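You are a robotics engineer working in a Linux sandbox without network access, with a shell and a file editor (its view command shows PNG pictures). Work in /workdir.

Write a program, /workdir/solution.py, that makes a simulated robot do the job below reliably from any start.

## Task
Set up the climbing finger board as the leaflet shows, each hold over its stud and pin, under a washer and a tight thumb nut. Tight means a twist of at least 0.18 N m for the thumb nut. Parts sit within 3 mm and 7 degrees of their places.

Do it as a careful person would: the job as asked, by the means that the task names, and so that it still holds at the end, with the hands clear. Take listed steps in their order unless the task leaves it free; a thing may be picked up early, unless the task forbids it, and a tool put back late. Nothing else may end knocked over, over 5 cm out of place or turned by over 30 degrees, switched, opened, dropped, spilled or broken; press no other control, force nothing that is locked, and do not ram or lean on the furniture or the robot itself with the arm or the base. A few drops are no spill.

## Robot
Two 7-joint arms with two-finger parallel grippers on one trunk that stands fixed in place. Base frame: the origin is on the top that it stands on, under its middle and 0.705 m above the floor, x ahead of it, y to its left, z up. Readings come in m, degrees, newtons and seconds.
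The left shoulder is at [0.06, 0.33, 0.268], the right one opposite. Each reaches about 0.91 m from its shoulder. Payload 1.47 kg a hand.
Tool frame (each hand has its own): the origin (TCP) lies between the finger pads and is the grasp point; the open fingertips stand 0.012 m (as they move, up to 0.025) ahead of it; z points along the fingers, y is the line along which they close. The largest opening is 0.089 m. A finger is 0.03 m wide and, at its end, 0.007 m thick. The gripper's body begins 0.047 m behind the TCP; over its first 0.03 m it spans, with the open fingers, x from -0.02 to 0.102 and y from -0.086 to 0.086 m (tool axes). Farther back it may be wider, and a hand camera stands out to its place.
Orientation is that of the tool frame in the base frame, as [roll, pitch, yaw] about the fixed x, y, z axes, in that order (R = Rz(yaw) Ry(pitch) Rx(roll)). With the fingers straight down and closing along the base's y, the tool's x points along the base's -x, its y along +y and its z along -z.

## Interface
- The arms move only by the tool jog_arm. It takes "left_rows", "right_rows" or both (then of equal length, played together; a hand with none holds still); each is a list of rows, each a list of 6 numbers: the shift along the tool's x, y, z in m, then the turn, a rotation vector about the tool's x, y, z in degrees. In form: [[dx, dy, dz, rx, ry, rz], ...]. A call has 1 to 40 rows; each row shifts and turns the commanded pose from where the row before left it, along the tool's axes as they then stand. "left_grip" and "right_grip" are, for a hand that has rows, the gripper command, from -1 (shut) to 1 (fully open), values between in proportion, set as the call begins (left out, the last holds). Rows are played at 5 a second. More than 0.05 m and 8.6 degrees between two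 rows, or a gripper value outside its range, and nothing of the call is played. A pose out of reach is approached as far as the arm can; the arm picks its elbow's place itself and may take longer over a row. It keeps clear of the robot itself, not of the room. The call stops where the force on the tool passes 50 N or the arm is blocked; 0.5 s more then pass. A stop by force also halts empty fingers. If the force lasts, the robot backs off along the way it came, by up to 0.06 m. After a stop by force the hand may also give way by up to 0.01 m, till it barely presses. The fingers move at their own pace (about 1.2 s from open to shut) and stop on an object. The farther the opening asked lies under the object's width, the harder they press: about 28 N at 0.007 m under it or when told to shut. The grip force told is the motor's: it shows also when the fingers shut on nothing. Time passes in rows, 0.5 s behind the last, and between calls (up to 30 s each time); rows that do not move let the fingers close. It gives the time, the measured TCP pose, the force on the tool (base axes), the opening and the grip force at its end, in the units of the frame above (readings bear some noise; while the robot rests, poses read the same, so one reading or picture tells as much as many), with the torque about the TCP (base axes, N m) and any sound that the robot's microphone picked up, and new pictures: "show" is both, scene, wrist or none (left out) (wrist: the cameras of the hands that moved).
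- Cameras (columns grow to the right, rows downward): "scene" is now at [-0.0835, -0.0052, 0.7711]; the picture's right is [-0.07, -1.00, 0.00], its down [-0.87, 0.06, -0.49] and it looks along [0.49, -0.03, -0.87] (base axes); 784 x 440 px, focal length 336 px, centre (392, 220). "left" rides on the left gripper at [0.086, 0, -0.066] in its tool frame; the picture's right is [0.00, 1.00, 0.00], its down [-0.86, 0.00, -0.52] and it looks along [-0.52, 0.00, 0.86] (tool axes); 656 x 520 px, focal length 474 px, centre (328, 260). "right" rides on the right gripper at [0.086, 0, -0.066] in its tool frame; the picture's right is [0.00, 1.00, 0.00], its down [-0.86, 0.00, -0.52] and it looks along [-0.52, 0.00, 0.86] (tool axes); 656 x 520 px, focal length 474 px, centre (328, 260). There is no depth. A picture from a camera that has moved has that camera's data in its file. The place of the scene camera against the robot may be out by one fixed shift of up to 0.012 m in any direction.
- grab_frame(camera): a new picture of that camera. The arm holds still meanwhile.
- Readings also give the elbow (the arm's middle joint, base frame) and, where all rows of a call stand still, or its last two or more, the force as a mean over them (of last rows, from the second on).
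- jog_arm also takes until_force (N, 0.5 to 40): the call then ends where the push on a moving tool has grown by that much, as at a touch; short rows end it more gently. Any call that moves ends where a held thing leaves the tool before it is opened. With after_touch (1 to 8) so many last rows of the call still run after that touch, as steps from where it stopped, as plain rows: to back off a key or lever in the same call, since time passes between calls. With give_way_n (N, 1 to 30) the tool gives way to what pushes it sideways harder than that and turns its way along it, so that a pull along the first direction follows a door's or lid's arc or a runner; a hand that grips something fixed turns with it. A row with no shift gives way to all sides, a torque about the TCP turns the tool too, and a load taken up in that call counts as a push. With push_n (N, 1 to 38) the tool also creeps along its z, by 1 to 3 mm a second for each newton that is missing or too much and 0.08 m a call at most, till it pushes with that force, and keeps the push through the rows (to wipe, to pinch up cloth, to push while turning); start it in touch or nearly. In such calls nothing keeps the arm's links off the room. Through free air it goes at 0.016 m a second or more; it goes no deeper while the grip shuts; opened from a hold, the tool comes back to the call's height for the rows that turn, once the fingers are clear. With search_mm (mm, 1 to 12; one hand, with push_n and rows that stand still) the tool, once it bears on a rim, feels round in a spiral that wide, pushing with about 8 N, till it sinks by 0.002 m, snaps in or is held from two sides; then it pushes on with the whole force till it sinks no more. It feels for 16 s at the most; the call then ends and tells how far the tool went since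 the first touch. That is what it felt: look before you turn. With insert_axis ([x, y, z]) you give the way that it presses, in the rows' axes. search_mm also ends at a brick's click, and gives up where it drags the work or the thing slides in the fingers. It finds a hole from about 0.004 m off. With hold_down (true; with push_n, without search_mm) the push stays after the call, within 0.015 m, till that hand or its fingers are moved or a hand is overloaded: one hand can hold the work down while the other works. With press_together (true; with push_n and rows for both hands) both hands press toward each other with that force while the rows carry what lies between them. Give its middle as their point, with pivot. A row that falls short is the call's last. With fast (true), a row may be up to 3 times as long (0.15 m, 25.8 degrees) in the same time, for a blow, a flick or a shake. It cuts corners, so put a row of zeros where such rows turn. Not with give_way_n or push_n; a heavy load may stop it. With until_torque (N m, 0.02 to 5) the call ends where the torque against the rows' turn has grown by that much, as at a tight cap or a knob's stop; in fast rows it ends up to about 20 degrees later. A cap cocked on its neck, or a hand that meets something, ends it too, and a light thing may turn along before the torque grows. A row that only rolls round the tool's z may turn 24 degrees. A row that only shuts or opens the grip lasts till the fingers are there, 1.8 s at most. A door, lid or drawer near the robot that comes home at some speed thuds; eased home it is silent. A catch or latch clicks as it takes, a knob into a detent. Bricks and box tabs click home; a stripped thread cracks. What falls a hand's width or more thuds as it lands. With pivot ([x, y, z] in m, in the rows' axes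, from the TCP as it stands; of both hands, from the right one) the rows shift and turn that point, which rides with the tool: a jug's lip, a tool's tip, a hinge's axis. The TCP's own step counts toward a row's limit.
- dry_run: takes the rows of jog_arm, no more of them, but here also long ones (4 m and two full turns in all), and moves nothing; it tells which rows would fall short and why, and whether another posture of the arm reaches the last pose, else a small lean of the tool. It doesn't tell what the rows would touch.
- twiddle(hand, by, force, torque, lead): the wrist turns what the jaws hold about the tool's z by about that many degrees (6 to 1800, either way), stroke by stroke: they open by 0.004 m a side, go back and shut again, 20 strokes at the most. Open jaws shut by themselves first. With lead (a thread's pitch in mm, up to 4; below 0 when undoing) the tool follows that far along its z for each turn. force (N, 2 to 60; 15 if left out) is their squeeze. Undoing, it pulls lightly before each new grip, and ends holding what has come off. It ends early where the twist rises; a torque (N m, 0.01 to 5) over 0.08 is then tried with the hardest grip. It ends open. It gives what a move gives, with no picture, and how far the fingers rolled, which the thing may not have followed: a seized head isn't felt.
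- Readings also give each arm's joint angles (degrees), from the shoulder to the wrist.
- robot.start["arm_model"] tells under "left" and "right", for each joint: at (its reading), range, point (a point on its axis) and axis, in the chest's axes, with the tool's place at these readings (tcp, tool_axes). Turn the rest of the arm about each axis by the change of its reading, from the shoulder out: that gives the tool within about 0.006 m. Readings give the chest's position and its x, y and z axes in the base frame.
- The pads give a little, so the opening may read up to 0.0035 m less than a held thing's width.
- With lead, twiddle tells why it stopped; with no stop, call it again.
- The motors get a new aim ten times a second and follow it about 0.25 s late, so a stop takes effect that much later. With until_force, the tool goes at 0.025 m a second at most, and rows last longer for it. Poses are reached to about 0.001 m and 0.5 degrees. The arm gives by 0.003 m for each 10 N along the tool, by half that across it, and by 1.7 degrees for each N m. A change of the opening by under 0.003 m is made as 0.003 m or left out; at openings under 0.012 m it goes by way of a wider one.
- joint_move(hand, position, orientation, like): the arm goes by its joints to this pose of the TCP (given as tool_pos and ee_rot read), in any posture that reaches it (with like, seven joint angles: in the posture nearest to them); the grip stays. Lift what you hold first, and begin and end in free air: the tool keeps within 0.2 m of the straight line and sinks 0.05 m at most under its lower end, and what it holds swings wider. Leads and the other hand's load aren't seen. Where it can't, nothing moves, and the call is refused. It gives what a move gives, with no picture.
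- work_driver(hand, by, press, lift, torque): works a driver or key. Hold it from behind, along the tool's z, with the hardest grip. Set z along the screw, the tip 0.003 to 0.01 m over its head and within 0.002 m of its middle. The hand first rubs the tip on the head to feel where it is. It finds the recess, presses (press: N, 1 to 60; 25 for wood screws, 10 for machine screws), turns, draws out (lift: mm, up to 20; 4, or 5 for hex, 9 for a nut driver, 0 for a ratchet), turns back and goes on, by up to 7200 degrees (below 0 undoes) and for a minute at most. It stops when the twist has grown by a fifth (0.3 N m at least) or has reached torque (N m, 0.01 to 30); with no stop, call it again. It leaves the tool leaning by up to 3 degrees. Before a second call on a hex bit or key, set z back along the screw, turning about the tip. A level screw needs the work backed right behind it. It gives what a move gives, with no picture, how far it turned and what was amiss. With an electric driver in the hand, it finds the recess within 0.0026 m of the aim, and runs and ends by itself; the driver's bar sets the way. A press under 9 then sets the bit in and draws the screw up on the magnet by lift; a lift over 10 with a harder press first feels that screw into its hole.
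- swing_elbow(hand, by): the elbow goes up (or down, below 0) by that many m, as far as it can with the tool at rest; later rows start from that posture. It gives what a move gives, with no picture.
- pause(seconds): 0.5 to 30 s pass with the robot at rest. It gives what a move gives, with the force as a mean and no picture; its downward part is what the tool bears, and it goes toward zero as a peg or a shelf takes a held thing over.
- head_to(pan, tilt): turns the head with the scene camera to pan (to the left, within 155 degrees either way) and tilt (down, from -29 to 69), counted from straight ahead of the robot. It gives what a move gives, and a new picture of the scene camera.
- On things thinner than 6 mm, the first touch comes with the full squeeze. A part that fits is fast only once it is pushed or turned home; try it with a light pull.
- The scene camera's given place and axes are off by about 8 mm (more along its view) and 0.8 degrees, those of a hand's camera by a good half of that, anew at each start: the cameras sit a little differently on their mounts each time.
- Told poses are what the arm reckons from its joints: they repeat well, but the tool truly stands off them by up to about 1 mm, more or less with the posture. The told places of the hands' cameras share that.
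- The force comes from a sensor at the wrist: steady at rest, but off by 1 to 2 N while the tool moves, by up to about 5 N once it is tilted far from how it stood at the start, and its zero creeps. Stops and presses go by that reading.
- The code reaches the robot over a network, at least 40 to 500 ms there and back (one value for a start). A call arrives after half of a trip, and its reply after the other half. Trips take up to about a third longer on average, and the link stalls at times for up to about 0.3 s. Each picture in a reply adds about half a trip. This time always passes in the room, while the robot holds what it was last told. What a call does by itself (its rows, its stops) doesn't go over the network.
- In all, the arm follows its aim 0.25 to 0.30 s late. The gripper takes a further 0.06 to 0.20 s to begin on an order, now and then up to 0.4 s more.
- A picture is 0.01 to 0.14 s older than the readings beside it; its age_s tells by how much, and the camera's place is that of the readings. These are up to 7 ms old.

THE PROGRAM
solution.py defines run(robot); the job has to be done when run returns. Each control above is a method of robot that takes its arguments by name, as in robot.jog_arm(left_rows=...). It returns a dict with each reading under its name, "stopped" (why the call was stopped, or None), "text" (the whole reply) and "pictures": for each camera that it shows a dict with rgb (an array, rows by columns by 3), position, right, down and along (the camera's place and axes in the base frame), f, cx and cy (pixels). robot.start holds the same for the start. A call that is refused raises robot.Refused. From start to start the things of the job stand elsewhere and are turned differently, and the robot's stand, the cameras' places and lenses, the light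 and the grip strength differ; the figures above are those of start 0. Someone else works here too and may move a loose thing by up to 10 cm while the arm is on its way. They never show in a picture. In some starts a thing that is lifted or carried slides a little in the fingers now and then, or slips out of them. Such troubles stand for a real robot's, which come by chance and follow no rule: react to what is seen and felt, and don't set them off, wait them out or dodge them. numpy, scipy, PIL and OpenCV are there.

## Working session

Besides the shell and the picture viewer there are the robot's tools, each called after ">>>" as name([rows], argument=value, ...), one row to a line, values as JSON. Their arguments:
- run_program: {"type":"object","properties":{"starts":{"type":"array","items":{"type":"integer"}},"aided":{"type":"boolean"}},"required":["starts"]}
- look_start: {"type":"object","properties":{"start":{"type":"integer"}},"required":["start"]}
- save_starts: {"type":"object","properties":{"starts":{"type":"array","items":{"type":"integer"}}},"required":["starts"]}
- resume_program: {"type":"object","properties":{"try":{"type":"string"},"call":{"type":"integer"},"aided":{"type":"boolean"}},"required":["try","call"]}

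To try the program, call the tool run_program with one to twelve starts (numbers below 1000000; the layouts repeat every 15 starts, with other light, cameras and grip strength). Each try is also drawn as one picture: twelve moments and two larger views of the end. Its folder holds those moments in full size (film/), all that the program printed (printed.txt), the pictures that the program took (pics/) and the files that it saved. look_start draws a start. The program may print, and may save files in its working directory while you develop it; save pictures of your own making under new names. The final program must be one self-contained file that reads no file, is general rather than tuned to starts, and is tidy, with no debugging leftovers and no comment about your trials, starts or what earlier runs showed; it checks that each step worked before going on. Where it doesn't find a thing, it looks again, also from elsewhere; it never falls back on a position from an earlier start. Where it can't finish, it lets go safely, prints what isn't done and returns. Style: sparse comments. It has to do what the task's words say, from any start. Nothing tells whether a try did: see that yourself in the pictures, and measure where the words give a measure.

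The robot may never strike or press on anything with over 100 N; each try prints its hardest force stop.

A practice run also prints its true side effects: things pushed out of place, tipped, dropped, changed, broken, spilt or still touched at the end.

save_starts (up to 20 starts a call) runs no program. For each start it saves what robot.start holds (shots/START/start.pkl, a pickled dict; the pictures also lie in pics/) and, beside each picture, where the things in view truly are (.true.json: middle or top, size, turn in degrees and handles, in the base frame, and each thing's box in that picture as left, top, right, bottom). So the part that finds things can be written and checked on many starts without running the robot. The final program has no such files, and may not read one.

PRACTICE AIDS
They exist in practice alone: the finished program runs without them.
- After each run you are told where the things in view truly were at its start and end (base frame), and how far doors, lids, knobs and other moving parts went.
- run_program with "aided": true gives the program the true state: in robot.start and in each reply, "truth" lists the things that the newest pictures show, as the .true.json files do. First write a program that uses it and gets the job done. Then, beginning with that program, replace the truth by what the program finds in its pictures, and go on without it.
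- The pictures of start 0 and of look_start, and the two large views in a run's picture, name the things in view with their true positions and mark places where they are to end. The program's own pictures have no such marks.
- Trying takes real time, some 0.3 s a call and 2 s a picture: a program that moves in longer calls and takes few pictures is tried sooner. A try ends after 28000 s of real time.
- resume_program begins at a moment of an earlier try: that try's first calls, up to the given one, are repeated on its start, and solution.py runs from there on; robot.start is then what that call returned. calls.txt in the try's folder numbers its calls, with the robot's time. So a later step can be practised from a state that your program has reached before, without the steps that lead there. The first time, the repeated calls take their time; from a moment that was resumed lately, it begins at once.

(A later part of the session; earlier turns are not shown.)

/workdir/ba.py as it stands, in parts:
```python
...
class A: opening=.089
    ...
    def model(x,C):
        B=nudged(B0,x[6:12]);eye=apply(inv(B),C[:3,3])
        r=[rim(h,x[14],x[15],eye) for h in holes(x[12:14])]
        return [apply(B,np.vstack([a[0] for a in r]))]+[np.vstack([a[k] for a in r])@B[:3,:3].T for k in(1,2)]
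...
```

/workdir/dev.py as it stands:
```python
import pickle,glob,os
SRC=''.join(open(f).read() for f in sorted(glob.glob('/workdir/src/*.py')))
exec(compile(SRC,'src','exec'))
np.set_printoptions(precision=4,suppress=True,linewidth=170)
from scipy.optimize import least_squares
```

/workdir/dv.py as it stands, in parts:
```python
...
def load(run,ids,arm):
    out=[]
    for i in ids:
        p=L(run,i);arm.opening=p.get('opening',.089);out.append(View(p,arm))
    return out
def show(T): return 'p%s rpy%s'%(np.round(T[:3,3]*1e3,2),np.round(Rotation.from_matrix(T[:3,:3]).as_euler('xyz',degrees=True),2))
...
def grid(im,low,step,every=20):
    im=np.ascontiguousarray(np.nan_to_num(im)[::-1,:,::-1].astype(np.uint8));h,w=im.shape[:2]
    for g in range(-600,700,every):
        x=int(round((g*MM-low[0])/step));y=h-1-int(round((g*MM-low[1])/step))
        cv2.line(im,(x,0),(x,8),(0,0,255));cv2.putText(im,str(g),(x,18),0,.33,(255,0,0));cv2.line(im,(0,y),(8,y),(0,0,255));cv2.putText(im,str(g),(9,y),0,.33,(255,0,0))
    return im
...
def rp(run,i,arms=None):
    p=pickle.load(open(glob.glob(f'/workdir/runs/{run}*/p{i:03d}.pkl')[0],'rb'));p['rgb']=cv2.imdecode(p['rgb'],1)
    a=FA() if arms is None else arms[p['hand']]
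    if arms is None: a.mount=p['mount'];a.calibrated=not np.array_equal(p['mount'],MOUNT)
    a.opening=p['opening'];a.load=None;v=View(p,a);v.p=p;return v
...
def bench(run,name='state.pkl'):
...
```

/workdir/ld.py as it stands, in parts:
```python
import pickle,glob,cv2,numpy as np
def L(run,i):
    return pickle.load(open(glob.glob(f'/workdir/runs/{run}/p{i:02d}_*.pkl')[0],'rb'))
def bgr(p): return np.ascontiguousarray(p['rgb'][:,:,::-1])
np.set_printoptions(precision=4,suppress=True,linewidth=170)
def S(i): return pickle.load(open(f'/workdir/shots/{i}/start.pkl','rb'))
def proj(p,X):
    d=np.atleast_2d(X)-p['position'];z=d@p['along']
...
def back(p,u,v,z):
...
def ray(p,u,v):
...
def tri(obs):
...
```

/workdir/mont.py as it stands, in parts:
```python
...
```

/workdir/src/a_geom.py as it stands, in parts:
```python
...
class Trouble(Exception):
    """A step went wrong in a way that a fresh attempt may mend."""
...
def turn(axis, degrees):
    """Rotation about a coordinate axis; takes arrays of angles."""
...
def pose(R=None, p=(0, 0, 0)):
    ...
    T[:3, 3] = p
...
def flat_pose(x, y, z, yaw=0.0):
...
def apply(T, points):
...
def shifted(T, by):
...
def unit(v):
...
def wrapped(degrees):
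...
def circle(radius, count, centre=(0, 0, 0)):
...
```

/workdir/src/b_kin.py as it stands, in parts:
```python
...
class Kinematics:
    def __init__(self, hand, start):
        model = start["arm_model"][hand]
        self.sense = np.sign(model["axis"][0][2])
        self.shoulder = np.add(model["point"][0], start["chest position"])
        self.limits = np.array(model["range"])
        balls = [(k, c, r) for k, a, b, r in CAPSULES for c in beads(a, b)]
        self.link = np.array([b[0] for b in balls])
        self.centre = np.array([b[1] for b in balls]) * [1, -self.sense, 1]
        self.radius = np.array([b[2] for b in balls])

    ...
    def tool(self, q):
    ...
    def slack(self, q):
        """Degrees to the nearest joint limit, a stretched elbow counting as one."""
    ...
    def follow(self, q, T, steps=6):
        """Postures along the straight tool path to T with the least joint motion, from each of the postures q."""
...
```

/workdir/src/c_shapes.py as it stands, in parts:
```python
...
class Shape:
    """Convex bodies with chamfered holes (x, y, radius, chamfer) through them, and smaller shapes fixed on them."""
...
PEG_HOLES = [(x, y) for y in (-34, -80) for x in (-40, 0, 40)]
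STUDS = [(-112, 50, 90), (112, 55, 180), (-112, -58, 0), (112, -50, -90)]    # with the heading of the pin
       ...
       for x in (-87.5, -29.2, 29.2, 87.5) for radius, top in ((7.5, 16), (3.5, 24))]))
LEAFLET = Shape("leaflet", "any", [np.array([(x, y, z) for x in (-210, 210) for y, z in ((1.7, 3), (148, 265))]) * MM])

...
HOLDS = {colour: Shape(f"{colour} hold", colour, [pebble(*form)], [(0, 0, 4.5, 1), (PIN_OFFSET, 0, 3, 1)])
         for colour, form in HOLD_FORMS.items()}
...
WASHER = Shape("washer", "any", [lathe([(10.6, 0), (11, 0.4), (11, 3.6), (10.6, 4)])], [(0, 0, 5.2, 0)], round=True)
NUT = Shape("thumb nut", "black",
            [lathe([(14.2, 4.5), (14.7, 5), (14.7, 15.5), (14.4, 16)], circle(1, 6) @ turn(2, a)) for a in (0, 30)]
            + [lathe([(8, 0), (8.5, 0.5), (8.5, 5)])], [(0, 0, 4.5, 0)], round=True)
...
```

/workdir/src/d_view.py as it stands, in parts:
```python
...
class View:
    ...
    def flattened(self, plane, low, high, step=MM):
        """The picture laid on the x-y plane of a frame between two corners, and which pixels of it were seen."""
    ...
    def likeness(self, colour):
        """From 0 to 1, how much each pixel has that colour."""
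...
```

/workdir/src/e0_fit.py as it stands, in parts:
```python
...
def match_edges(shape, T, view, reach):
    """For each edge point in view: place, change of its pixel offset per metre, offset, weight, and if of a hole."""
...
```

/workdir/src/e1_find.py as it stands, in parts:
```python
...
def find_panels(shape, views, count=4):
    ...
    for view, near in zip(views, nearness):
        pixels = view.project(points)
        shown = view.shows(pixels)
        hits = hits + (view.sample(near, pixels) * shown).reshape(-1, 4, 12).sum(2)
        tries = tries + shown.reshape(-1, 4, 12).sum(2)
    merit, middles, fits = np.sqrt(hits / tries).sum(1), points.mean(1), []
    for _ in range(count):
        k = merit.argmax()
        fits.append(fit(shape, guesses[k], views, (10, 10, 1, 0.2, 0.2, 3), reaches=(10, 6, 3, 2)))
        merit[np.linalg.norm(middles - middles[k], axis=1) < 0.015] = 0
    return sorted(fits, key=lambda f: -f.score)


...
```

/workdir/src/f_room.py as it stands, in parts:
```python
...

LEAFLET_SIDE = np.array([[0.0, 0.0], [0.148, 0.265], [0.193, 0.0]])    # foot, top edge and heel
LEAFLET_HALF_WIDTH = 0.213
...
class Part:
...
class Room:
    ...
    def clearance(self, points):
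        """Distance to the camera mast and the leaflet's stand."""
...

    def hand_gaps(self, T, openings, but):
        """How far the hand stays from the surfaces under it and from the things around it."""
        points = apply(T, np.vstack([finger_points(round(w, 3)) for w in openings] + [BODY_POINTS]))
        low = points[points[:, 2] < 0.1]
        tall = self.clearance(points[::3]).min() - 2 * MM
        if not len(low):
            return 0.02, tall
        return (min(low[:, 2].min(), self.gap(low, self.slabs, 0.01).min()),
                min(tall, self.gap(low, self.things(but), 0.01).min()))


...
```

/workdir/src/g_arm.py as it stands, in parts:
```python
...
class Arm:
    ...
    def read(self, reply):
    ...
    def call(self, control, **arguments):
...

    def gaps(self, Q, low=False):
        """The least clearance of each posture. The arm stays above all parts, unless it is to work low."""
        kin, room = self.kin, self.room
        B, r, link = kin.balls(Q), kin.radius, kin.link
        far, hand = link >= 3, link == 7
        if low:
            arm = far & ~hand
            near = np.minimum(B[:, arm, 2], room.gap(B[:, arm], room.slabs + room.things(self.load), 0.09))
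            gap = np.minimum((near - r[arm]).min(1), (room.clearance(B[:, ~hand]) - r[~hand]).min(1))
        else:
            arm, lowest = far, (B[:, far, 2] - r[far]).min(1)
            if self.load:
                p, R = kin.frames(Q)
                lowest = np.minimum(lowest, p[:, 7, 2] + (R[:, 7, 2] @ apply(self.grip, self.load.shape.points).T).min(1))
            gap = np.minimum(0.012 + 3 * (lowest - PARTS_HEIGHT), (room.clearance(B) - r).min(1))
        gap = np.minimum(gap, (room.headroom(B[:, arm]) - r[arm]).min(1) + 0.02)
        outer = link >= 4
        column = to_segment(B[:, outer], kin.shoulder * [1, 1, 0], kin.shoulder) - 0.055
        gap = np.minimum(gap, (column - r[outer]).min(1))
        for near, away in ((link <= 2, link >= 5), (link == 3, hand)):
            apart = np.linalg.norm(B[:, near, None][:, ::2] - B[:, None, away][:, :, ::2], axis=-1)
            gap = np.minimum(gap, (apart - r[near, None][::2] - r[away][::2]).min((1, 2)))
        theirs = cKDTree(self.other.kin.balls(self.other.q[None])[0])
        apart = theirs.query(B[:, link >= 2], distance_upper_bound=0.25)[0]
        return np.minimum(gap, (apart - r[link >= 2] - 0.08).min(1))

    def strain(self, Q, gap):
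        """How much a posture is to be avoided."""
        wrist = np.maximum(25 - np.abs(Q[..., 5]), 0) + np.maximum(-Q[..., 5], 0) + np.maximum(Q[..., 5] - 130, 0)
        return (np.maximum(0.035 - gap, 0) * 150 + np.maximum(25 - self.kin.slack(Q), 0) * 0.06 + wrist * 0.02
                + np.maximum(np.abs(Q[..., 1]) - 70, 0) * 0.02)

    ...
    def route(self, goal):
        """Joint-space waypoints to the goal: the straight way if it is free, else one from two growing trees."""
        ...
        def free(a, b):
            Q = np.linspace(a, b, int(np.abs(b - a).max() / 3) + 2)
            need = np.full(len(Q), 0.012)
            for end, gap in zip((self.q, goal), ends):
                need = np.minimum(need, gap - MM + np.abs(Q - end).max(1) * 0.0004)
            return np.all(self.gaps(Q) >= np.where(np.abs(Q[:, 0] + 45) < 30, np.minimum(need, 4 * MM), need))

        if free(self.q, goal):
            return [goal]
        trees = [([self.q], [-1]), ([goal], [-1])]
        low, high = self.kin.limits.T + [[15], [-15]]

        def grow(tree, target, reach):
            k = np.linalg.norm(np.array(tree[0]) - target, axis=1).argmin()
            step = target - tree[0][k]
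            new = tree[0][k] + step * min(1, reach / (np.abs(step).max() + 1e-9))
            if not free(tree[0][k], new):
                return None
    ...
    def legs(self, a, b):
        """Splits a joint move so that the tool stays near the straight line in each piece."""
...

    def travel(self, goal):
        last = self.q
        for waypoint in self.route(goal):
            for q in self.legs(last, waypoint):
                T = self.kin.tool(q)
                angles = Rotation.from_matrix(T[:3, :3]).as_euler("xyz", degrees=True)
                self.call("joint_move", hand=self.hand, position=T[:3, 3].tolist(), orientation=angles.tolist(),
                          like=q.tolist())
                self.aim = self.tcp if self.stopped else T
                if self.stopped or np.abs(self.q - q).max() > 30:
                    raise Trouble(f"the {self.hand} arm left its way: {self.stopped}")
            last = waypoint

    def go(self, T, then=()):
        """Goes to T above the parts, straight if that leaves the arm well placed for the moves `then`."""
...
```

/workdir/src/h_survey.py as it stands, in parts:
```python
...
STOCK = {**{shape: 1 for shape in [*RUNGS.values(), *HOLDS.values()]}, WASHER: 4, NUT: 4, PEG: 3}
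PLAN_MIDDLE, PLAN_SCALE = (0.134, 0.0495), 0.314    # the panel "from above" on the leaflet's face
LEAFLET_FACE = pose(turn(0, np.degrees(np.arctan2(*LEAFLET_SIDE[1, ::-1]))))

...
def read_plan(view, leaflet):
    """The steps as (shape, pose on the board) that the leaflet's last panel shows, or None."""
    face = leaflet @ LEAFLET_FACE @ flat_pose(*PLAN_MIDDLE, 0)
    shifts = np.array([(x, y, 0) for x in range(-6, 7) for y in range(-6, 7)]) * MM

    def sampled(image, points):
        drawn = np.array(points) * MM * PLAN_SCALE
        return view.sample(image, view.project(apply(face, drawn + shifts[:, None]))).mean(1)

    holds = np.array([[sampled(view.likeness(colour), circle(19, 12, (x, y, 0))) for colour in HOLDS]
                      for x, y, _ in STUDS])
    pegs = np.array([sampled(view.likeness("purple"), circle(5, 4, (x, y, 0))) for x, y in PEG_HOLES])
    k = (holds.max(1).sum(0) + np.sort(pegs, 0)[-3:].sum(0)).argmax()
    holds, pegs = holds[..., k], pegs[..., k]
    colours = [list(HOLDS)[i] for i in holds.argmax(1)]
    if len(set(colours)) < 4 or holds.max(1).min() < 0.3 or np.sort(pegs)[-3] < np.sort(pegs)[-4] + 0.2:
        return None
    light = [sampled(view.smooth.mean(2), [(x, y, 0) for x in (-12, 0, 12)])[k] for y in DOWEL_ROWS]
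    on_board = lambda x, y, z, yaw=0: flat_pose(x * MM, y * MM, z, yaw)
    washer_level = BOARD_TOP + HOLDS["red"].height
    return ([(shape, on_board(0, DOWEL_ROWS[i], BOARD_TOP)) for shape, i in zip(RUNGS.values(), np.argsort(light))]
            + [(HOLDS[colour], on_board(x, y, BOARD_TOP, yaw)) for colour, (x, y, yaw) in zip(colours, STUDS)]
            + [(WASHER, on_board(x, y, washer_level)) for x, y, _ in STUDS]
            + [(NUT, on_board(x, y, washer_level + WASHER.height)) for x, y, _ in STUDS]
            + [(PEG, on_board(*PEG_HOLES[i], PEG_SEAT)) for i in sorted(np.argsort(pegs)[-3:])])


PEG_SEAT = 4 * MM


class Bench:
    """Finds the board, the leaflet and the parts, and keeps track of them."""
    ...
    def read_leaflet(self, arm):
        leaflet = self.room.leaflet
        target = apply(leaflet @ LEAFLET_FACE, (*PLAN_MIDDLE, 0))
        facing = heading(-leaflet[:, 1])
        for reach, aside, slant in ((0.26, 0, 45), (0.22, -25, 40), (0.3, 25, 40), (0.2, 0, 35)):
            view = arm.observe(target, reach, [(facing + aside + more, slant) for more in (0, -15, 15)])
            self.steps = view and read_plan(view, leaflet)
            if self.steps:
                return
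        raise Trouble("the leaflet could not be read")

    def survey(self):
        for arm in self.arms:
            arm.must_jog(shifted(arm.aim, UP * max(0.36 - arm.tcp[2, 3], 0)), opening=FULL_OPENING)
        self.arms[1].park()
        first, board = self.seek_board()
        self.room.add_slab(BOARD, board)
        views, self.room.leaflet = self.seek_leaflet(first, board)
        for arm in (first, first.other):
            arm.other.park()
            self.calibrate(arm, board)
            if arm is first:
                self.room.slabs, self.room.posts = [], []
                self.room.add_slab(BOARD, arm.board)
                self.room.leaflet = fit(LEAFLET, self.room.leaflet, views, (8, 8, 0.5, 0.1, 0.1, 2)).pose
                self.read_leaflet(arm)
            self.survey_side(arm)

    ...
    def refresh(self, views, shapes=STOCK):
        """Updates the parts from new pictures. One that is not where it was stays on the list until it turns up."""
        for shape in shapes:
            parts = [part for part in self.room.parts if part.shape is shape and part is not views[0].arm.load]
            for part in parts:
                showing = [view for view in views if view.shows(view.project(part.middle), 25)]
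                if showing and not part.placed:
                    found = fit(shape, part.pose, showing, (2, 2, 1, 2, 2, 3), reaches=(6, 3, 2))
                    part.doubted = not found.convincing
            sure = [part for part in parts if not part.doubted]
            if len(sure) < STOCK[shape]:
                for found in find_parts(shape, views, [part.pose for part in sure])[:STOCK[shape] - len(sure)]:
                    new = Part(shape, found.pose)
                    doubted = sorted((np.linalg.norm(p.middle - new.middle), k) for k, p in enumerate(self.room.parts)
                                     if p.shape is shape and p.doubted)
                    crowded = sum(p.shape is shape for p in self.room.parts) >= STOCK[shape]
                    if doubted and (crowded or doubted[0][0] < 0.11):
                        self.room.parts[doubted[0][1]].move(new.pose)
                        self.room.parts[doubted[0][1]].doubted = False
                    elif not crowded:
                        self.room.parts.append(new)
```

```bash
cd /workdir && python3 - <<'EOF'
s=open('/workdir/src/g_arm.py').read()
s=s.replace('''        return (np.maximum(0.035 - gap, 0) * 150 + np.maximum(25 - self.kin.slack(Q), 0) * 0.06 + wrist * 0.02
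                + np.maximum(np.abs(Q[..., 1]) - 70, 0) * 0.02)''','''        return (np.maximum(0.022 - gap, 0) * 150 + np.maximum(0.036 - gap, 0) * 20 + wrist * 0.02
                + np.maximum(25 - self.kin.slack(Q), 0) * 0.05 + np.maximum(np.abs(Q[..., 1]) - 70, 0) * 0.02)''')
s=s.replace('''    def gaps(self''','''    def fence(self):
        """Keeps the first joint out of the range in which the shoulder's housing would graze the leaflet."""
        kin, angles = self.kin, np.arange(*self.kin.limits[0])
        balls = kin.balls(np.outer(angles, np.eye(7)[0]))[:, kin.link <= 1]
        grazing = angles[(self.room.clearance(balls) - kin.radius[kin.link <= 1]).min(1) < 0.013]
        kin.limits[0] = (grazing[grazing < self.q[0]].max(initial=kin.limits[0, 0]),
                         grazing[grazing > self.q[0]].min(initial=kin.limits[0, 1]))

    def gaps(self''')
s=s.replace('''        outer = link >= 4
''','''        outer = link >= 4
        gap = np.minimum(gap, B[:, outer, 0].min(1) + 0.2)
''')
a=s.index("            need = np.full(len(Q), 0.012)");b=s.index("        trees = [")
s=s[:a]+'''            need = np.full(len(Q), 0.02)
            for end, gap in zip((self.q, goal), ends):
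                need = np.minimum(need, gap - MM + np.abs(Q - end).max(1) * 0.0004)
            return np.all(self.gaps(Q) >= need)

        def lifted(q, by):
            return self.kin.follow(q[None], shifted(self.kin.tool(q), UP * by), 3)[0, -1]

        ways = ([[goal]] + [[lifted((self.q + goal) / 2, by), goal] for by in (0.03, 0.07)]
                + [[lifted(self.q, by), lifted(goal, by), goal] for by in (0.04, 0.09, 0.15)])
        for way in ways:
            if self.kin.slack(np.array(way)).min() > 3 and all(map(free, [self.q] + way, way)):
                return way
'''+s[b:]
a=s.index("    def travel(");b=s.index("    def go(")
s=s[:a]+'''    def joint_leg(self, a, b, splits=2):
        T = self.kin.tool(b)
        angles = Rotation.from_matrix(T[:3, :3]).as_euler("xyz", degrees=True)
        try:
            self.call("joint_move", hand=self.hand, position=T[:3, 3].tolist(), orientation=angles.tolist(),
                      like=b.tolist())
        except Trouble:
            if not splits:
                raise
            self.joint_leg(a, (a + b) / 2, splits - 1)
            return self.joint_leg((a + b) / 2, b, splits - 1)
        self.aim = self.tcp if self.stopped else T
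        if self.stopped or np.abs(self.q - b).max() > 30:
            raise Trouble(f"the {self.hand} arm left its way: {self.stopped}")

    def travel(self, goal):
        last = self.q
        for waypoint in self.route(goal):
            for q in self.legs(last, waypoint):
                self.joint_leg(last, q)
                last = q

'''+s[b:]
open('/workdir/src/g_arm.py','w').write(s)
s=open('/workdir/src/h_survey.py').read()
s=s.replace('''                self.room.leaflet = fit(LEAFLET, self.room.leaflet, views, (8, 8, 0.5, 0.1, 0.1, 2)).pose
                self.read_leaflet(arm)
''','''                self.room.leaflet = fit(LEAFLET, self.room.leaflet, views, (8, 8, 0.3, 0.01, 0.01, 2)).pose
                self.read_leaflet(arm)
                for each in self.arms:
                    each.fence()
''')
s=s.replace('''                    new = Part(shape, found.pose)
''','''                    new = Part(shape, found.pose)
                    if not self.room.bears(new):
                        continue
''').replace("[:STOCK[shape] - len(sure)]:",":")
s=s.replace('''            self.steps = view and read_plan(view, leaflet)
''','''            self.steps = view and read_plan(view, fit(LEAFLET, leaflet, [view], (3, 3, 1, 0.3, 0.3, 0.5)).pose)
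''')
open('/workdir/src/h_survey.py','w').write(s)
s=open('/workdir/src/f_room.py').read()
s=s.replace('''    def hand_gaps(''','''    def bears(self, part):
        """Whether a part could be lying there: on something, and not inside anything."""
        points = apply(part.pose, np.vstack([part.shape.points, (part.shape.points + part.shape.middle) / 2]))
        others = [p.solid for p in self.parts if not p.doubted]
        under = min(points[:, 2].min(), self.gap(points, self.slabs + self.posts + others, 0.02).min())
        sunk = min(points[:, 2].min(), self.gap(points, self.slabs, 0.02).min())
        return under < 5 * MM and sunk > -3 * MM and self.clearance(part.middle) > 4 * MM

    def hand_gaps(''')
open('/workdir/src/f_room.py','w').write(s)
s=open('/workdir/src/e1_find.py').read()
s=s.replace("reaches=(10, 6, 3, 2)))","reaches=(10, 6, 3, 2)))").replace("(10, 10, 1, 0.2, 0.2, 3)","(10, 10, 0.5, 0.02, 0.02, 3)")
open('/workdir/src/e1_find.py','w').write(s)
s=open('/workdir/src/b_kin.py').read()
s=s.replace('self.limits = np.array(model["range"])','self.limits = np.array(model["range"], float)')
open('/workdir/src/b_kin.py','w').write(s)
EOF
python3 -c "
from dv import *
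job=bench('011');print(job.arms[1].kin.limits[0],job.arms[0].kin.limits[0])
v=rp('011',9);lf=fit(LEAFLET,job.room.leaflet,[rp('011',1,{'right':job.arms[0]}),rp('011',2,{'right':job.arms[0]})],(8,8,.3,.01,.01,2));print(show(lf.pose),lf.score, show(inv(job.arms[0].board)@lf.pose))
for i in (9,10):
    v=rp('011',i);g=fit(LEAFLET,lf.pose,[v],(3,3,1,.3,.3,.5));print(show(g.pose),g.score,read_plan(v,g.pose) is not None,read_plan(v,lf.pose) is not None,read_plan(v,job.room.leaflet) is not None)
"
```

```text
[-175.  -71.] [-175.  175.]
p[309.28 198.89   2.7 ] rpy[-0.87  0.16 45.12] 0.989171940138279 p[ -0.03 151.17   2.71] rpy[-0.81  0.12  0.11]
p[309.9  198.7    2.66] rpy[-0.87  0.14 45.29] 0.9882028667463587 False False False
p[309.8  198.38   2.77] rpy[-0.95  0.09 45.06] 1.0 True True True
```

```bash
cd /workdir && python3 -c "
from dv import *
job=bench('011');a=job.arms[0];A={'right':a}
V=[rp('011',i,A) for i in (0,1,2,4,9,10,12)]+load('009_start4',[14,15,4,12,13,17],a)
T0=a.board@flat_pose(0,.153,0)
def mk(x): return Shape('l','any',[np.array([(s*x[4],y,z) for s in (-1,1) for y,z in (x[:2],x[2:4])])*MM])
x=np.array([1.7,3,148,265,210.])
for reach in (6,4,3,2,2):
    obs=[]
    for v in V:
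        m,_=match_edges(mk(x),T0,v,reach);N=unit(m[:,3:6])@T0[:3,:3];P=apply(inv(T0),m[:,:3]);obs.append(np.c_[N,(N*P).sum(1)+m[:,6]/np.linalg.norm(m[:,3:6],axis=1),m[:,7]])
    O=np.vstack(obs);x=least_squares(lambda y:((O[:,:3]@mk(y).points.T).max(1)-O[:,3])*1e3*O[:,4],x,loss='cauchy',f_scale=.7).x
print(x)
v=V[4];im,ok=v.flattened(T0@LEAFLET_FACE,(.07,0),(.2,.1),1/3000)
hsv=cv2.cvtColor(im/255,cv2.COLOR_RGB2HSV)
for x,y,_ in STUDS:
    p=(np.array(PLAN_MIDDLE)+np.array([x,y+17])*MM*.314-(.07,0))*3000;print(hsv[int(p[1]),int(p[0])],hsv[int(p[1])-30,int(p[0])])
print(hsv[int((.0495-.034*.314)*3000),int(.064*3000)],hsv[int((.0495)*3000),int(.064*3000)])
cv2.imwrite('v/a.png',grid(im,(.07,0),1/3000))
"
```

```text
[ -0.1925   5.5223 151.1331 264.9542 210.1952]
[2.7483 0.4841 0.2387] [4.0439 0.3302 0.4632]
[225.6168   0.4916   0.2834] [238.1024   0.1058   0.4148]
[37.0984  0.588   0.5987] [34.3026  0.4084  0.5082]
[123.1104   0.3948   0.325 ] [88.5579  0.083   0.3845]
[267.2263   0.5162   0.4002] [32.0029  0.4022  0.5767]
```

View /workdir/v/a.png

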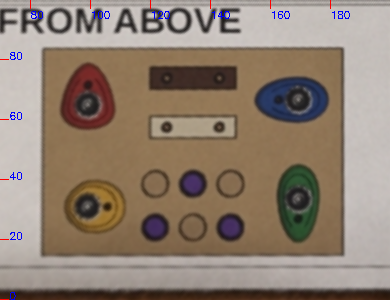

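```bash
cd /workdir && python3 - <<'EOF'
s=open('/workdir/src/c_shapes.py').read()
s=s.replace("((1.7, 3), (148, 265))","((0, 5.5), (151, 265))")
open('/workdir/src/c_shapes.py','w').write(s)
s=open('/workdir/src/f_room.py').read()
s=s.replace("[[0.0, 0.0], [0.148, 0.265], [0.193, 0.0]]","[[-0.003, 0.0], [0.149, 0.265], [0.193, 0.0]]")
open('/workdir/src/f_room.py','w').write(s)
s=open('/workdir/src/h_survey.py').read()
s=s.replace("LEAFLET_FACE = pose(turn(0, np.degrees(np.arctan2(*LEAFLET_SIDE[1, ::-1]))))","LEAFLET_FACE = pose(turn(0, 59.8), (0, 0, 0.0055))\nPEG_SEAT = 4 * MM").replace("PEG_SEAT = 4 * MM\n\n\nclass","class").replace("(0.134, 0.0495)","(0.134, 0.0443)")
a=s.index("    holds = np.array([[sampled(");b=s.index("    light = [")
s=s[:a]+'''    rings = [circle(18, 12, (x, y, 0)) for x, y, _ in STUDS]
    coloured = np.max([view.likeness(colour) for colour in HOLDS], 0)
    pegs = np.array([sampled(view.likeness("purple"), circle(6, 4, (x, y, 0))) for x, y in PEG_HOLES])
    k = (sum(sampled(coloured, ring) for ring in rings) + np.sort(pegs, 0)[-3:].sum(0)).argmax()
    pegs, paper = pegs[:, k], sampled(view.smooth, [(x, y, 0) for x in (-185, 185) for y in (-50, 50)])[k]
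    tints = np.float32([[sampled(view.smooth, ring)[k] / paper for ring in rings]])
    off_hue = np.abs(wrapped(cv2.cvtColor(tints, cv2.COLOR_RGB2HSV)[0, :, :1] - [COLOURS[c][0] for c in HOLDS]))
    colours = [list(HOLDS)[i] for i in off_hue.argmin(1)]
    if len(set(colours)) < 4 or off_hue.min(1).max() > 30 or np.sort(pegs)[-3] < np.sort(pegs)[-4] + 0.2:
        return None
'''+s[b:]
open('/workdir/src/h_survey.py','w').write(s)
EOF
python3 -c "
from dv import *
job=bench('011');a=job.arms[0];T0=a.board@flat_pose(0,.153,0);ims=[]
for i in (9,10):
    v=rp('011',i);g=fit(LEAFLET,T0,[v],(3,3,1,.3,.3,.5));print(show(inv(T0)@g.pose),g.score,[(s.name,np.round(T[:2,3]*1e3).tolist()) for s,T in read_plan(v,g.pose) if s not in (NUT,WASHER)])
    im,ok=v.flattened(g.pose@LEAFLET_FACE,(.07,0),(.2,.1),1/3000);t=im[:,:,2]/im[:,:,0]<.75
    print([(np.flatnonzero(x)[[0,-1]]/3+o) for x,o in ((t[20:260].mean(0)>.5,70),(t[:,50:330].mean(1)[10:]>.5,10/3))])
"
```

```text
p[ 0.32 -0.52 -0.06] rpy[0.02 0.04 0.24] 0.9886491527534881 [('dark rung', [0.0, 78.0]), ('pale rung', [0.0, 26.0]), ('red hold', [-112.0, 50.0]), ('blue hold', [112.0, 55.0]), ('yellow hold', [-112.0, -58.0]), ('green hold', [112.0, -50.0]), ('peg', [0.0, -34.0]), ('peg', [-40.0, -80.0]), ('peg', [40.0, -80.0])]
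[array([ 84.6667, 183.6667]), array([11.3333, 79.    ])]
p[ 0.21 -0.6  -0.13] rpy[0.07 0.08 0.07] 1.0 [('dark rung', [0.0, 78.0]), ('pale rung', [0.0, 26.0]), ('red hold', [-112.0, 50.0]), ('blue hold', [112.0, 55.0]), ('yellow hold', [-112.0, -58.0]), ('green hold', [112.0, -50.0]), ('peg', [0.0, -34.0]), ('peg', [-40.0, -80.0]), ('peg', [40.0, -80.0])]
[array([ 84.6667, 183.6667]), array([11.3333, 79.    ])]
```

>>> run_program(starts=[0,1,2,3,4,5,6,7])

```text
start 0: the program ran to its end; ended at 103 s after 59 calls; force stops 0; side effects: none; picture: runs/012_start0/film.png
truly, at the start (base frame, m): red climbing hold middle [0.221, -0.08, 0.02], turned 178.0 degrees; thick washer middle [0.683, 0.148, 0.018], turned 45.0 degrees; blue climbing hold middle [0.184, -0.289, 0.02], turned 22.0 degrees; thick washer middle [0.724, 0.19, 0.018], turned 45.0 degrees; yellow climbing hold middle [0.138, -0.207, 0.02], turned 46.0 degrees; thick washer middle [0.765, 0.231, 0.018], turned 45.0 degrees; green climbing hold middle [0.275, -0.221, 0.02], turned -40.0 degrees; thick washer middle [0.806, 0.272, 0.018], turned 45.0 degrees; dark finger rung middle [0.096, -0.132, 0.019], turned 45.0 degrees; pale finger rung middle [0.062, -0.091, 0.016], turned 46.0 degrees; climbing peg middle [0.562, 0.38, 0.044], turned -5.0 degrees; climbing peg middle [0.438, 0.293, 0.013], turned -47.0 degrees; climbing peg middle [0.588, 0.21, 0.044], turned 156.0 degrees; thumb nut middle [0.626, 0.443, 0.017], turned -30.0 degrees; thumb nut middle [0.581, 0.479, 0.01], turned -57.0 degrees; thumb nut middle [0.859, 0.284, 0.011], turned -118.0 degrees
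truly, at the end (base frame, m): red climbing hold middle [0.221, -0.08, 0.02], turned 178.0 degrees; thick washer middle [0.683, 0.148, 0.018], turned 45.0 degrees; blue climbing hold middle [0.184, -0.289, 0.02], turned 22.0 degrees; thick washer middle [0.724, 0.19, 0.018], turned 45.0 degrees; yellow climbing hold middle [0.138, -0.207, 0.02], turned 46.0 degrees; thick washer middle [0.765, 0.231, 0.018], turned 45.0 degrees; green climbing hold middle [0.275, -0.221, 0.02], turned -40.0 degrees; thick washer middle [0.806, 0.272, 0.018], turned 45.0 degrees; dark finger rung middle [0.096, -0.132, 0.019], turned 45.0 degrees; pale finger rung middle [0.062, -0.091, 0.016], turned 46.0 degrees; climbing peg middle [0.562, 0.38, 0.044], turned -5.0 degrees; climbing peg middle [0.438, 0.293, 0.013], turned -47.0 degrees; climbing peg middle [0.588, 0.21, 0.044], turned 156.0 degrees; thumb nut middle [0.626, 0.443, 0.017], turned -30.0 degrees; thumb nut middle [0.581, 0.479, 0.01], turned -57.0 degrees; thumb nut middle [0.859, 0.284, 0.011], turned -118.0 degrees
Counter({'hold': 4, 'washer': 4, 'nut': 4, 'rung': 2, 'peg': 2}) 3 23 26 32

start 1: the program ran to its end; ended at 107 s after 59 calls; force stops 0; side effects: none; picture: runs/012_start1/film.png
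truly, at the start (base frame, m): red climbing hold middle [0.253, -0.106, 0.02], turned 53.0 degrees; thick washer middle [0.683, 0.148, 0.018], turned 45.0 degrees; blue climbing hold middle [0.226, -0.298, 0.02], turned 107.0 degrees; thick washer middle [0.724, 0.19, 0.018], turned 45.0 degrees; yellow climbing hold middle [0.166, -0.187, 0.02], turned 45.0 degrees; thick washer middle [0.765, 0.231, 0.018], turned 45.0 degrees; thick washer middle [0.806, 0.272, 0.018], turned 45.0 degrees; dark finger rung middle [0.175, -0.069, 0.019], turned 45.0 degrees; pale finger rung middle [0.129, -0.015, 0.016], turned 70.0 degrees; climbing peg middle [0.58, 0.279, 0.044], turned -154.0 degrees; climbing peg middle [0.696, 0.491, 0.012], turned -44.0 degrees; climbing peg middle [0.764, 0.288, 0.044], turned -80.0 degrees; thumb nut middle [0.659, 0.313, 0.017], turned -41.0 degrees; thumb nut middle [0.513, 0.337, 0.017], turned 165.0 degrees; thumb nut middle [0.672, 0.236, 0.017], turned 160.0 degrees; thumb nut middle [0.726, 0.374, 0.017], turned -4.0 degrees
truly, at the end (base frame, m): thick washer middle [0.683, 0.148, 0.018], turned 45.0 degrees; blue climbing hold middle [0.226, -0.298, 0.02], turned 107.0 degrees; thick washer middle [0.724, 0.19, 0.018], turned 45.0 degrees; yellow climbing hold middle [0.166, -0.187, 0.02], turned 45.0 degrees; thick washer middle [0.765, 0.231, 0.018], turned 45.0 degrees; thick washer middle [0.806, 0.272, 0.018], turned 45.0 degrees; climbing peg middle [0.58, 0.279, 0.044], turned -154.0 degrees; climbing peg middle [0.696, 0.491, 0.012], turned -44.0 degrees; climbing peg middle [0.764, 0.288, 0.044], turned -80.0 degrees; thumb nut middle [0.659, 0.313, 0.017], turned -41.0 degrees; thumb nut middle [0.513, 0.337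, 0.017], turned 165.0 degrees; thumb nut middle [0.672, 0.236, 0.017], turned 160.0 degrees; thumb nut middle [0.726, 0.374, 0.017], turned -4.0 degrees; fixings board middle [0.656, 0.298, 0.012], turned 45.0 degrees; coffee mill middle [0.799, 0.643, 0.083], turned 45.0 degrees; coffee mill drawer middle [0.815, 0.628, 0.032], slid to 0.0 (shut 0.0, open 0.075)
truly, parts that move: coffee mill crank turns from 0 (shut) to 360 (open) degrees: 0 at the start, 0 to 0 on the way, 0 at the end; coffee mill drawer slides from 0 (shut) to 75 (open) mm: 0 at the start, 0 to 0 on the way, 0 at the end
Counter({'hold': 4, 'washer': 4, 'nut': 4, 'peg': 3, 'rung': 2}) 3 23 26 44

start 2: the program ran to its end; ended at 106 s after 59 calls; force stops 0; side effects: none; picture: runs/012_start2/film.png
truly, at the start (base frame, m): red climbing hold middle [0.255, -0.083, 0.02], turned 33.0 degrees; thick washer middle [0.683, 0.148, 0.018], turned 45.0 degrees; blue climbing hold middle [0.232, -0.325, 0.02], turned 156.0 degrees; thick washer middle [0.724, 0.19, 0.018], turned 45.0 degrees; yellow climbing hold middle [0.166, -0.187, 0.02], turned 45.0 degrees; thick washer middle [0.765, 0.231, 0.018], turned 45.0 degrees; green climbing hold middle [0.389, -0.209, 0.02], turned -116.0 degrees; thick washer middle [0.806, 0.272, 0.018], turned 45.0 degrees; dark finger rung middle [0.175, -0.069, 0.019], turned 45.0 degrees; pale finger rung middle [0.072, -0.16, 0.016], turned 34.0 degrees; climbing peg middle [0.703, 0.383, 0.044], turned -1.0 degrees; climbing peg middle [0.527, 0.351, 0.044], turned 106.0 degrees; climbing peg middle [0.617, 0.303, 0.044], turned -17.0 degrees; thumb nut middle [0.829, 0.221, 0.013], turned -112.0 degrees; thumb nut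 middle [0.777, 0.161, 0.01], turned 95.0 degrees; thumb nut middle [0.552, 0.245, 0.017], turned -142.0 degrees
truly, at the end (base frame, m): red climbing hold middle [0.255, -0.083, 0.02], turned 33.0 degrees; thick washer middle [0.683, 0.148, 0.018], turned 45.0 degrees; blue climbing hold middle [0.232, -0.325, 0.02], turned 156.0 degrees; thick washer middle [0.724, 0.19, 0.018], turned 45.0 degrees; yellow climbing hold middle [0.166, -0.187, 0.02], turned 45.0 degrees; thick washer middle [0.765, 0.231, 0.018], turned 45.0 degrees; green climbing hold middle [0.389, -0.209, 0.02], turned -116.0 degrees; thick washer middle [0.806, 0.272, 0.018], turned 45.0 degrees; dark finger rung middle [0.175, -0.069, 0.019], turned 45.0 degrees; pale finger rung middle [0.072, -0.16, 0.016], turned 34.0 degrees; climbing peg middle [0.703, 0.383, 0.044], turned -1.0 degrees; climbing peg middle [0.527, 0.351, 0.044], turned 106.0 degrees; climbing peg middle [0.617, 0.303, 0.044], turned -17.0 degrees; thumb nut middle [0.829, 0.221, 0.013], turned -112.0 degrees; thumb nut middle [0.777, 0.161, 0.01], turned 95.0 degrees; thumb nut middle [0.552, 0.245, 0.017], turned -142.0 degrees
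Counter({'hold': 4, 'washer': 4, 'nut': 4, 'peg': 3, 'rung': 2}) 3 23 26 40

start 3: the program ran to its end; ended at 125 s after 60 calls; force stops 0; side effects: none; picture: runs/012_start3/film.png
truly, at the start (base frame, m): red climbing hold middle [0.253, -0.106, 0.02], turned 53.0 degrees; thick washer middle [0.683, 0.148, 0.018], turned 45.0 degrees; blue climbing hold middle [0.278, -0.263, 0.02], turned 132.0 degrees; thick washer middle [0.724, 0.19, 0.018], turned 45.0 degrees; yellow climbing hold middle [0.166, -0.187, 0.02], turned 45.0 degrees; thick washer middle [0.765, 0.231, 0.018], turned 45.0 degrees; green climbing hold middle [0.413, -0.196, 0.019], turned 8.0 degrees; thick washer middle [0.806, 0.272, 0.018], turned 45.0 degrees; dark finger rung middle [0.175, -0.069, 0.019], turned 45.0 degrees; pale finger rung middle [0.092, -0.071, 0.016], turned 45.0 degrees; climbing peg middle [0.509, 0.297, 0.044], turned 129.0 degrees; climbing peg middle [0.786, 0.321, 0.044], turned 144.0 degrees; climbing peg middle [0.657, 0.346, 0.044], turned -132.0 degrees; thumb nut middle [0.658, 0.108, 0.01], turned -78.0 degrees; thumb nut middle [0.63, 0.187, 0.017], turned 108.0 degrees; thumb nut middle [0.583, 0.247, 0.017], turned 169.0 degrees
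truly, at the end (base frame, m): red climbing hold middle [0.253, -0.106, 0.02], turned 53.0 degrees; thick washer middle [0.683, 0.148, 0.018], turned 45.0 degrees; blue climbing hold middle [0.278, -0.263, 0.02], turned 132.0 degrees; thick washer middle [0.724, 0.19, 0.018], turned 45.0 degrees; yellow climbing hold middle [0.166, -0.187, 0.02], turned 45.0 degrees; thick washer middle [0.765, 0.231, 0.018], turned 45.0 degrees; green climbing hold middle [0.413, -0.196, 0.019], turned 8.0 degrees; thick washer middle [0.806, 0.272, 0.018], turned 45.0 degrees; dark finger rung middle [0.175, -0.069, 0.019], turned 45.0 degrees; pale finger rung middle [0.092, -0.071, 0.016], turned 45.0 degrees; climbing peg middle [0.509, 0.297, 0.044], turned 129.0 degrees; climbing peg middle [0.786, 0.321, 0.044], turned 144.0 degrees; climbing peg middle [0.657, 0.346, 0.044], turned -132.0 degrees; thumb nut middle [0.658, 0.108, 0.01], turned -78.0 degrees; thumb nut middle [0.63, 0.187, 0.017], turned 108.0 degrees; thumb nut middle [0.583, 0.247, 0.017], turned 169.0 degrees
truly, parts that move: coffee mill crank turns from 0 (shut) to 360 (open) degrees: 0 at the start, 0 to 0 on the way, 0 at the end; coffee mill drawer slides from 0 (shut) to 75 (open) mm: 0 at the start, 0 to 0 on the way, 0 at the end
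Counter({'hold': 4, 'washer': 4, 'nut': 4, 'peg': 3, 'rung': 2}) 3 23 26 37

start 4: the program ran to its end; ended at 106 s after 59 calls; force stops 0; side effects: none; picture: runs/012_start4/film.png
truly, at the start (base frame, m): red climbing hold middle [0.253, -0.106, 0.02], turned 53.0 degrees; thick washer middle [0.683, 0.148, 0.018], turned 45.0 degrees; thick washer middle [0.724, 0.19, 0.018], turned 45.0 degrees; yellow climbing hold middle [0.166, -0.187, 0.02], turned 45.0 degrees; thick washer middle [0.765, 0.231, 0.018], turned 45.0 degrees; thick washer middle [0.806, 0.272, 0.018], turned 45.0 degrees; dark finger rung middle [0.175, -0.069, 0.019], turned 45.0 degrees; climbing peg middle [0.61, 0.274, 0.044], turned 11.0 degrees; climbing peg middle [0.701, 0.284, 0.044], turned 174.0 degrees; climbing peg middle [0.493, 0.33, 0.044], turned 44.0 degrees; thumb nut middle [0.798, 0.168, 0.014], turned -137.0 degrees; thumb nut middle [0.756, 0.143, 0.01], turned 69.0 degrees; thumb nut middle [0.605, 0.457, 0.017], turned 140.0 degrees; thumb nut middle [0.686, 0.214, 0.017], turned -48.0 degrees; finger board leaflet middle [0.239, 0.27, 0.133], turned 45.0 degrees; finger board middle [0.416, 0.093, 0.033], turned 45.0 degrees
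truly, at the end (base frame, m): red climbing hold middle [0.253, -0.106, 0.02], turned 53.0 degrees; thick washer middle [0.683, 0.148, 0.018], turned 45.0 degrees; blue climbing hold middle [0.239, -0.344, 0.02], turned 77.0 degrees; thick washer middle [0.724, 0.19, 0.018], turned 45.0 degrees; yellow climbing hold middle [0.166, -0.187, 0.02], turned 45.0 degrees; thick washer middle [0.765, 0.231, 0.018], turned 45.0 degrees; thick washer middle [0.806, 0.272, 0.018], turned 45.0 degrees; pale finger rung middle [0.262, -0.272, 0.016], turned 135.0 degrees; climbing peg middle [0.61, 0.274, 0.044], turned 11.0 degrees; climbing peg middle [0.701, 0.284, 0.044], turned 174.0 degrees; climbing peg middle [0.493, 0.33, 0.044], turned 44.0 degrees; thumb nut middle [0.605, 0.457, 0.017], turned 140.0 degrees; thumb nut middle [0.686, 0.214, 0.017], turned -48.0 degrees; fixings board middle [0.656, 0.298, 0.012], turned 45.0 degrees; coffee mill crank middle [0.846, 0.691, 0.198], turned to 0.0 degrees (shut 0.0, open 360.0); coffee mill middle [0.799, 0.643, 0.083], turned 45.0 degrees
truly, parts that move: coffee mill crank turns from 0 (shut) to 360 (open) degrees: 0 at the start, 0 to 0 on the way, 0 at the end; coffee mill drawer slides from 0 (shut) to 75 (open) mm: 0 at the start, 0 to 0 on the way, 0 at the end
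Counter({'hold': 4, 'washer': 4, 'nut': 4, 'peg': 3, 'rung': 2}) 3 23 26 39

start 5: the program ran to its end; ended at 60 s after 32 calls; force stops 0; side effects: none; picture: runs/012_start5/film.png
truly, at the start (base frame, m): red climbing hold middle [0.243, -0.082, 0.02], turned 136.0 degrees; thick washer middle [0.683, 0.148, 0.018], turned 45.0 degrees; blue climbing hold middle [0.185, -0.277, 0.02], turned -38.0 degrees; thick washer middle [0.724, 0.19, 0.018], turned 45.0 degrees; yellow climbing hold middle [0.166, -0.187, 0.02], turned 45.0 degrees; thick washer middle [0.765, 0.231, 0.018], turned 45.0 degrees; green climbing hold middle [0.313, -0.28, 0.02], turned 105.0 degrees; dark finger rung middle [0.175, -0.069, 0.019], turned 45.0 degrees; pale finger rung middle [0.072, -0.116, 0.016], turned -126.0 degrees; climbing peg middle [0.71, 0.413, 0.044], turned -41.0 degrees; climbing peg middle [0.556, 0.357, 0.044], turned 27.0 degrees; climbing peg middle [0.635, 0.441, 0.044], turned 4.0 degrees; thumb nut middle [0.666, 0.331, 0.017], turned -85.0 degrees; thumb nut middle [0.632, 0.365, 0.017], turned 39.0 degrees; thumb nut middle [0.782, 0.361, 0.01], turned -132.0 degrees; thumb nut middle [0.878, 0.268, 0.008], turned -150.0 degrees
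truly, at the end (base frame, m): red climbing hold middle [0.243, -0.082, 0.02], turned 136.0 degrees; thick washer middle [0.683, 0.148, 0.018], turned 45.0 degrees; blue climbing hold middle [0.185, -0.277, 0.02], turned -38.0 degrees; thick washer middle [0.724, 0.19, 0.018], turned 45.0 degrees; yellow climbing hold middle [0.166, -0.187, 0.02], turned 45.0 degrees; thick washer middle [0.765, 0.231, 0.018], turned 45.0 degrees; green climbing hold middle [0.313, -0.28, 0.02], turned 105.0 degrees; dark finger rung middle [0.175, -0.069, 0.019], turned 45.0 degrees; pale finger rung middle [0.072, -0.116, 0.016], turned -126.0 degrees; climbing peg middle [0.71, 0.413, 0.044], turned -41.0 degrees; climbing peg middle [0.556, 0.357, 0.044], turned 27.0 degrees; climbing peg middle [0.635, 0.441, 0.044], turned 4.0 degrees; thumb nut middle [0.666, 0.331, 0.017], turned -85.0 degrees; thumb nut middle [0.632, 0.365, 0.017], turned 39.0 degrees; thumb nut middle [0.782, 0.361, 0.01], turned -132.0 degrees; thumb nut middle [0.878, 0.268, 0.008], turned -150.0 degrees
TROUBLE the leaflet could not be read
Counter() 1 12 13 5

start 6: the program ran to its end; ended at 111 s after 59 calls; force stops 0; side effects: none; picture: runs/012_start6/film.png
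truly, at the start (base frame, m): red climbing hold middle [0.212, -0.029, 0.02], turned 150.0 degrees; thick washer middle [0.683, 0.148, 0.018], turned 45.0 degrees; blue climbing hold middle [0.333, -0.246, 0.02], turned 114.0 degrees; thick washer middle [0.724, 0.19, 0.018], turned 45.0 degrees; yellow climbing hold middle [0.166, -0.187, 0.02], turned 45.0 degrees; thick washer middle [0.765, 0.231, 0.018], turned 45.0 degrees; green climbing hold middle [0.413, -0.191, 0.019], turned -149.0 degrees; thick washer middle [0.806, 0.272, 0.018], turned 45.0 degrees; dark finger rung middle [0.122, -0.132, 0.019], turned 62.0 degrees; pale finger rung middle [0.092, -0.071, 0.016], turned 45.0 degrees; climbing peg middle [0.585, 0.327, 0.044], turned -147.0 degrees; climbing peg middle [0.783, 0.308, 0.044], turned 168.0 degrees; climbing peg middle [0.641, 0.446, 0.044], turned 75.0 degrees; thumb nut middle [0.611, 0.266, 0.017], turned 11.0 degrees; thumb nut middle [0.559, 0.238, 0.017], turned -33.0 degrees; thumb nut middle [0.791, 0.183, 0.013], turned -125.0 degrees
truly, at the end (base frame, m): red climbing hold middle [0.212, -0.029, 0.02], turned 150.0 degrees; thick washer middle [0.683, 0.148, 0.018], turned 45.0 degrees; blue climbing hold middle [0.333, -0.246, 0.02], turned 114.0 degrees; thick washer middle [0.724, 0.19, 0.018], turned 45.0 degrees; yellow climbing hold middle [0.166, -0.187, 0.02], turned 45.0 degrees; thick washer middle [0.765, 0.231, 0.018], turned 45.0 degrees; green climbing hold middle [0.413, -0.191, 0.019], turned -149.0 degrees; dark finger rung middle [0.122, -0.132, 0.019], turned 62.0 degrees; pale finger rung middle [0.092, -0.071, 0.016], turned 45.0 degrees; climbing peg middle [0.585, 0.327, 0.044], turned -147.0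 degrees; climbing peg middle [0.783, 0.308, 0.044], turned 168.0 degrees; climbing peg middle [0.641, 0.446, 0.044], turned 75.0 degrees; thumb nut middle [0.611, 0.266, 0.017], turned 11.0 degrees; thumb nut middle [0.559, 0.238, 0.017], turned -33.0 degrees; thumb nut middle [0.791, 0.183, 0.013], turned -125.0 degrees; thumb nut middle [0.712, 0.346, 0.017], turned -175.0 degrees
Counter({'hold': 4, 'washer': 4, 'nut': 4, 'peg': 3, 'rung': 2}) 3 23 26 32

start 7: the program ran to its end; ended at 113 s after 62 calls; force stops 0; side effects: none; picture: runs/012_start7/film.png
truly, at the start (base frame, m): red climbing hold middle [0.279, -0.082, 0.02], turned 113.0 degrees; thick washer middle [0.683, 0.148, 0.018], turned 45.0 degrees; blue climbing hold middle [0.281, -0.265, 0.02], turned -63.0 degrees; thick washer middle [0.724, 0.19, 0.018], turned 45.0 degrees; yellow climbing hold middle [0.166, -0.187, 0.02], turned 45.0 degrees; thick washer middle [0.765, 0.231, 0.018], turned 45.0 degrees; green climbing hold middle [0.389, -0.211, 0.02], turned -170.0 degrees; thick washer middle [0.806, 0.272, 0.018], turned 45.0 degrees; dark finger rung middle [0.062, -0.186, 0.017], turned 66.0 degrees; pale finger rung middle [0.145, -0.069, 0.016], turned -125.0 degrees; climbing peg middle [0.574, 0.518, 0.012], turned 47.0 degrees; climbing peg middle [0.593, 0.398, 0.044], turned 30.0 degrees; climbing peg middle [0.589, 0.313, 0.044], turned 112.0 degrees; thumb nut middle [0.822, 0.214, 0.013], turned 68.0 degrees; thumb nut middle [0.488, 0.331, 0.017], turned 17.0 degrees; thumb nut middle [0.719, 0.419, 0.013], turned 62.0 degrees
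truly, at the end (base frame, m): red climbing hold middle [0.279, -0.082, 0.02], turned 113.0 degrees; thick washer middle [0.683, 0.148, 0.018], turned 45.0 degrees; blue climbing hold middle [0.281, -0.265, 0.02], turned -63.0 degrees; thick washer middle [0.724, 0.19, 0.018], turned 45.0 degrees; yellow climbing hold middle [0.166, -0.187, 0.02], turned 45.0 degrees; thick washer middle [0.765, 0.231, 0.018], turned 45.0 degrees; green climbing hold middle [0.389, -0.211, 0.02], turned -170.0 degrees; thick washer middle [0.806, 0.272, 0.018], turned 45.0 degrees; dark finger rung middle [0.062, -0.186, 0.017], turned 66.0 degrees; pale finger rung middle [0.145, -0.069, 0.016], turned -125.0 degrees; climbing peg middle [0.574, 0.518, 0.012], turned 47.0 degrees; climbing peg middle [0.593, 0.398, 0.044], turned 30.0 degrees; climbing peg middle [0.589, 0.313, 0.044], turned 112.0 degrees; thumb nut middle [0.822, 0.214, 0.013], turned 68.0 degrees; thumb nut middle [0.488, 0.331, 0.017], turned 17.0 degrees; thumb nut middle [0.719, 0.419, 0.013], turned 62.0 degrees
Counter({'hold': 4, 'washer': 4, 'nut': 4, 'peg': 3, 'rung': 2}) 3 23 26 45
```

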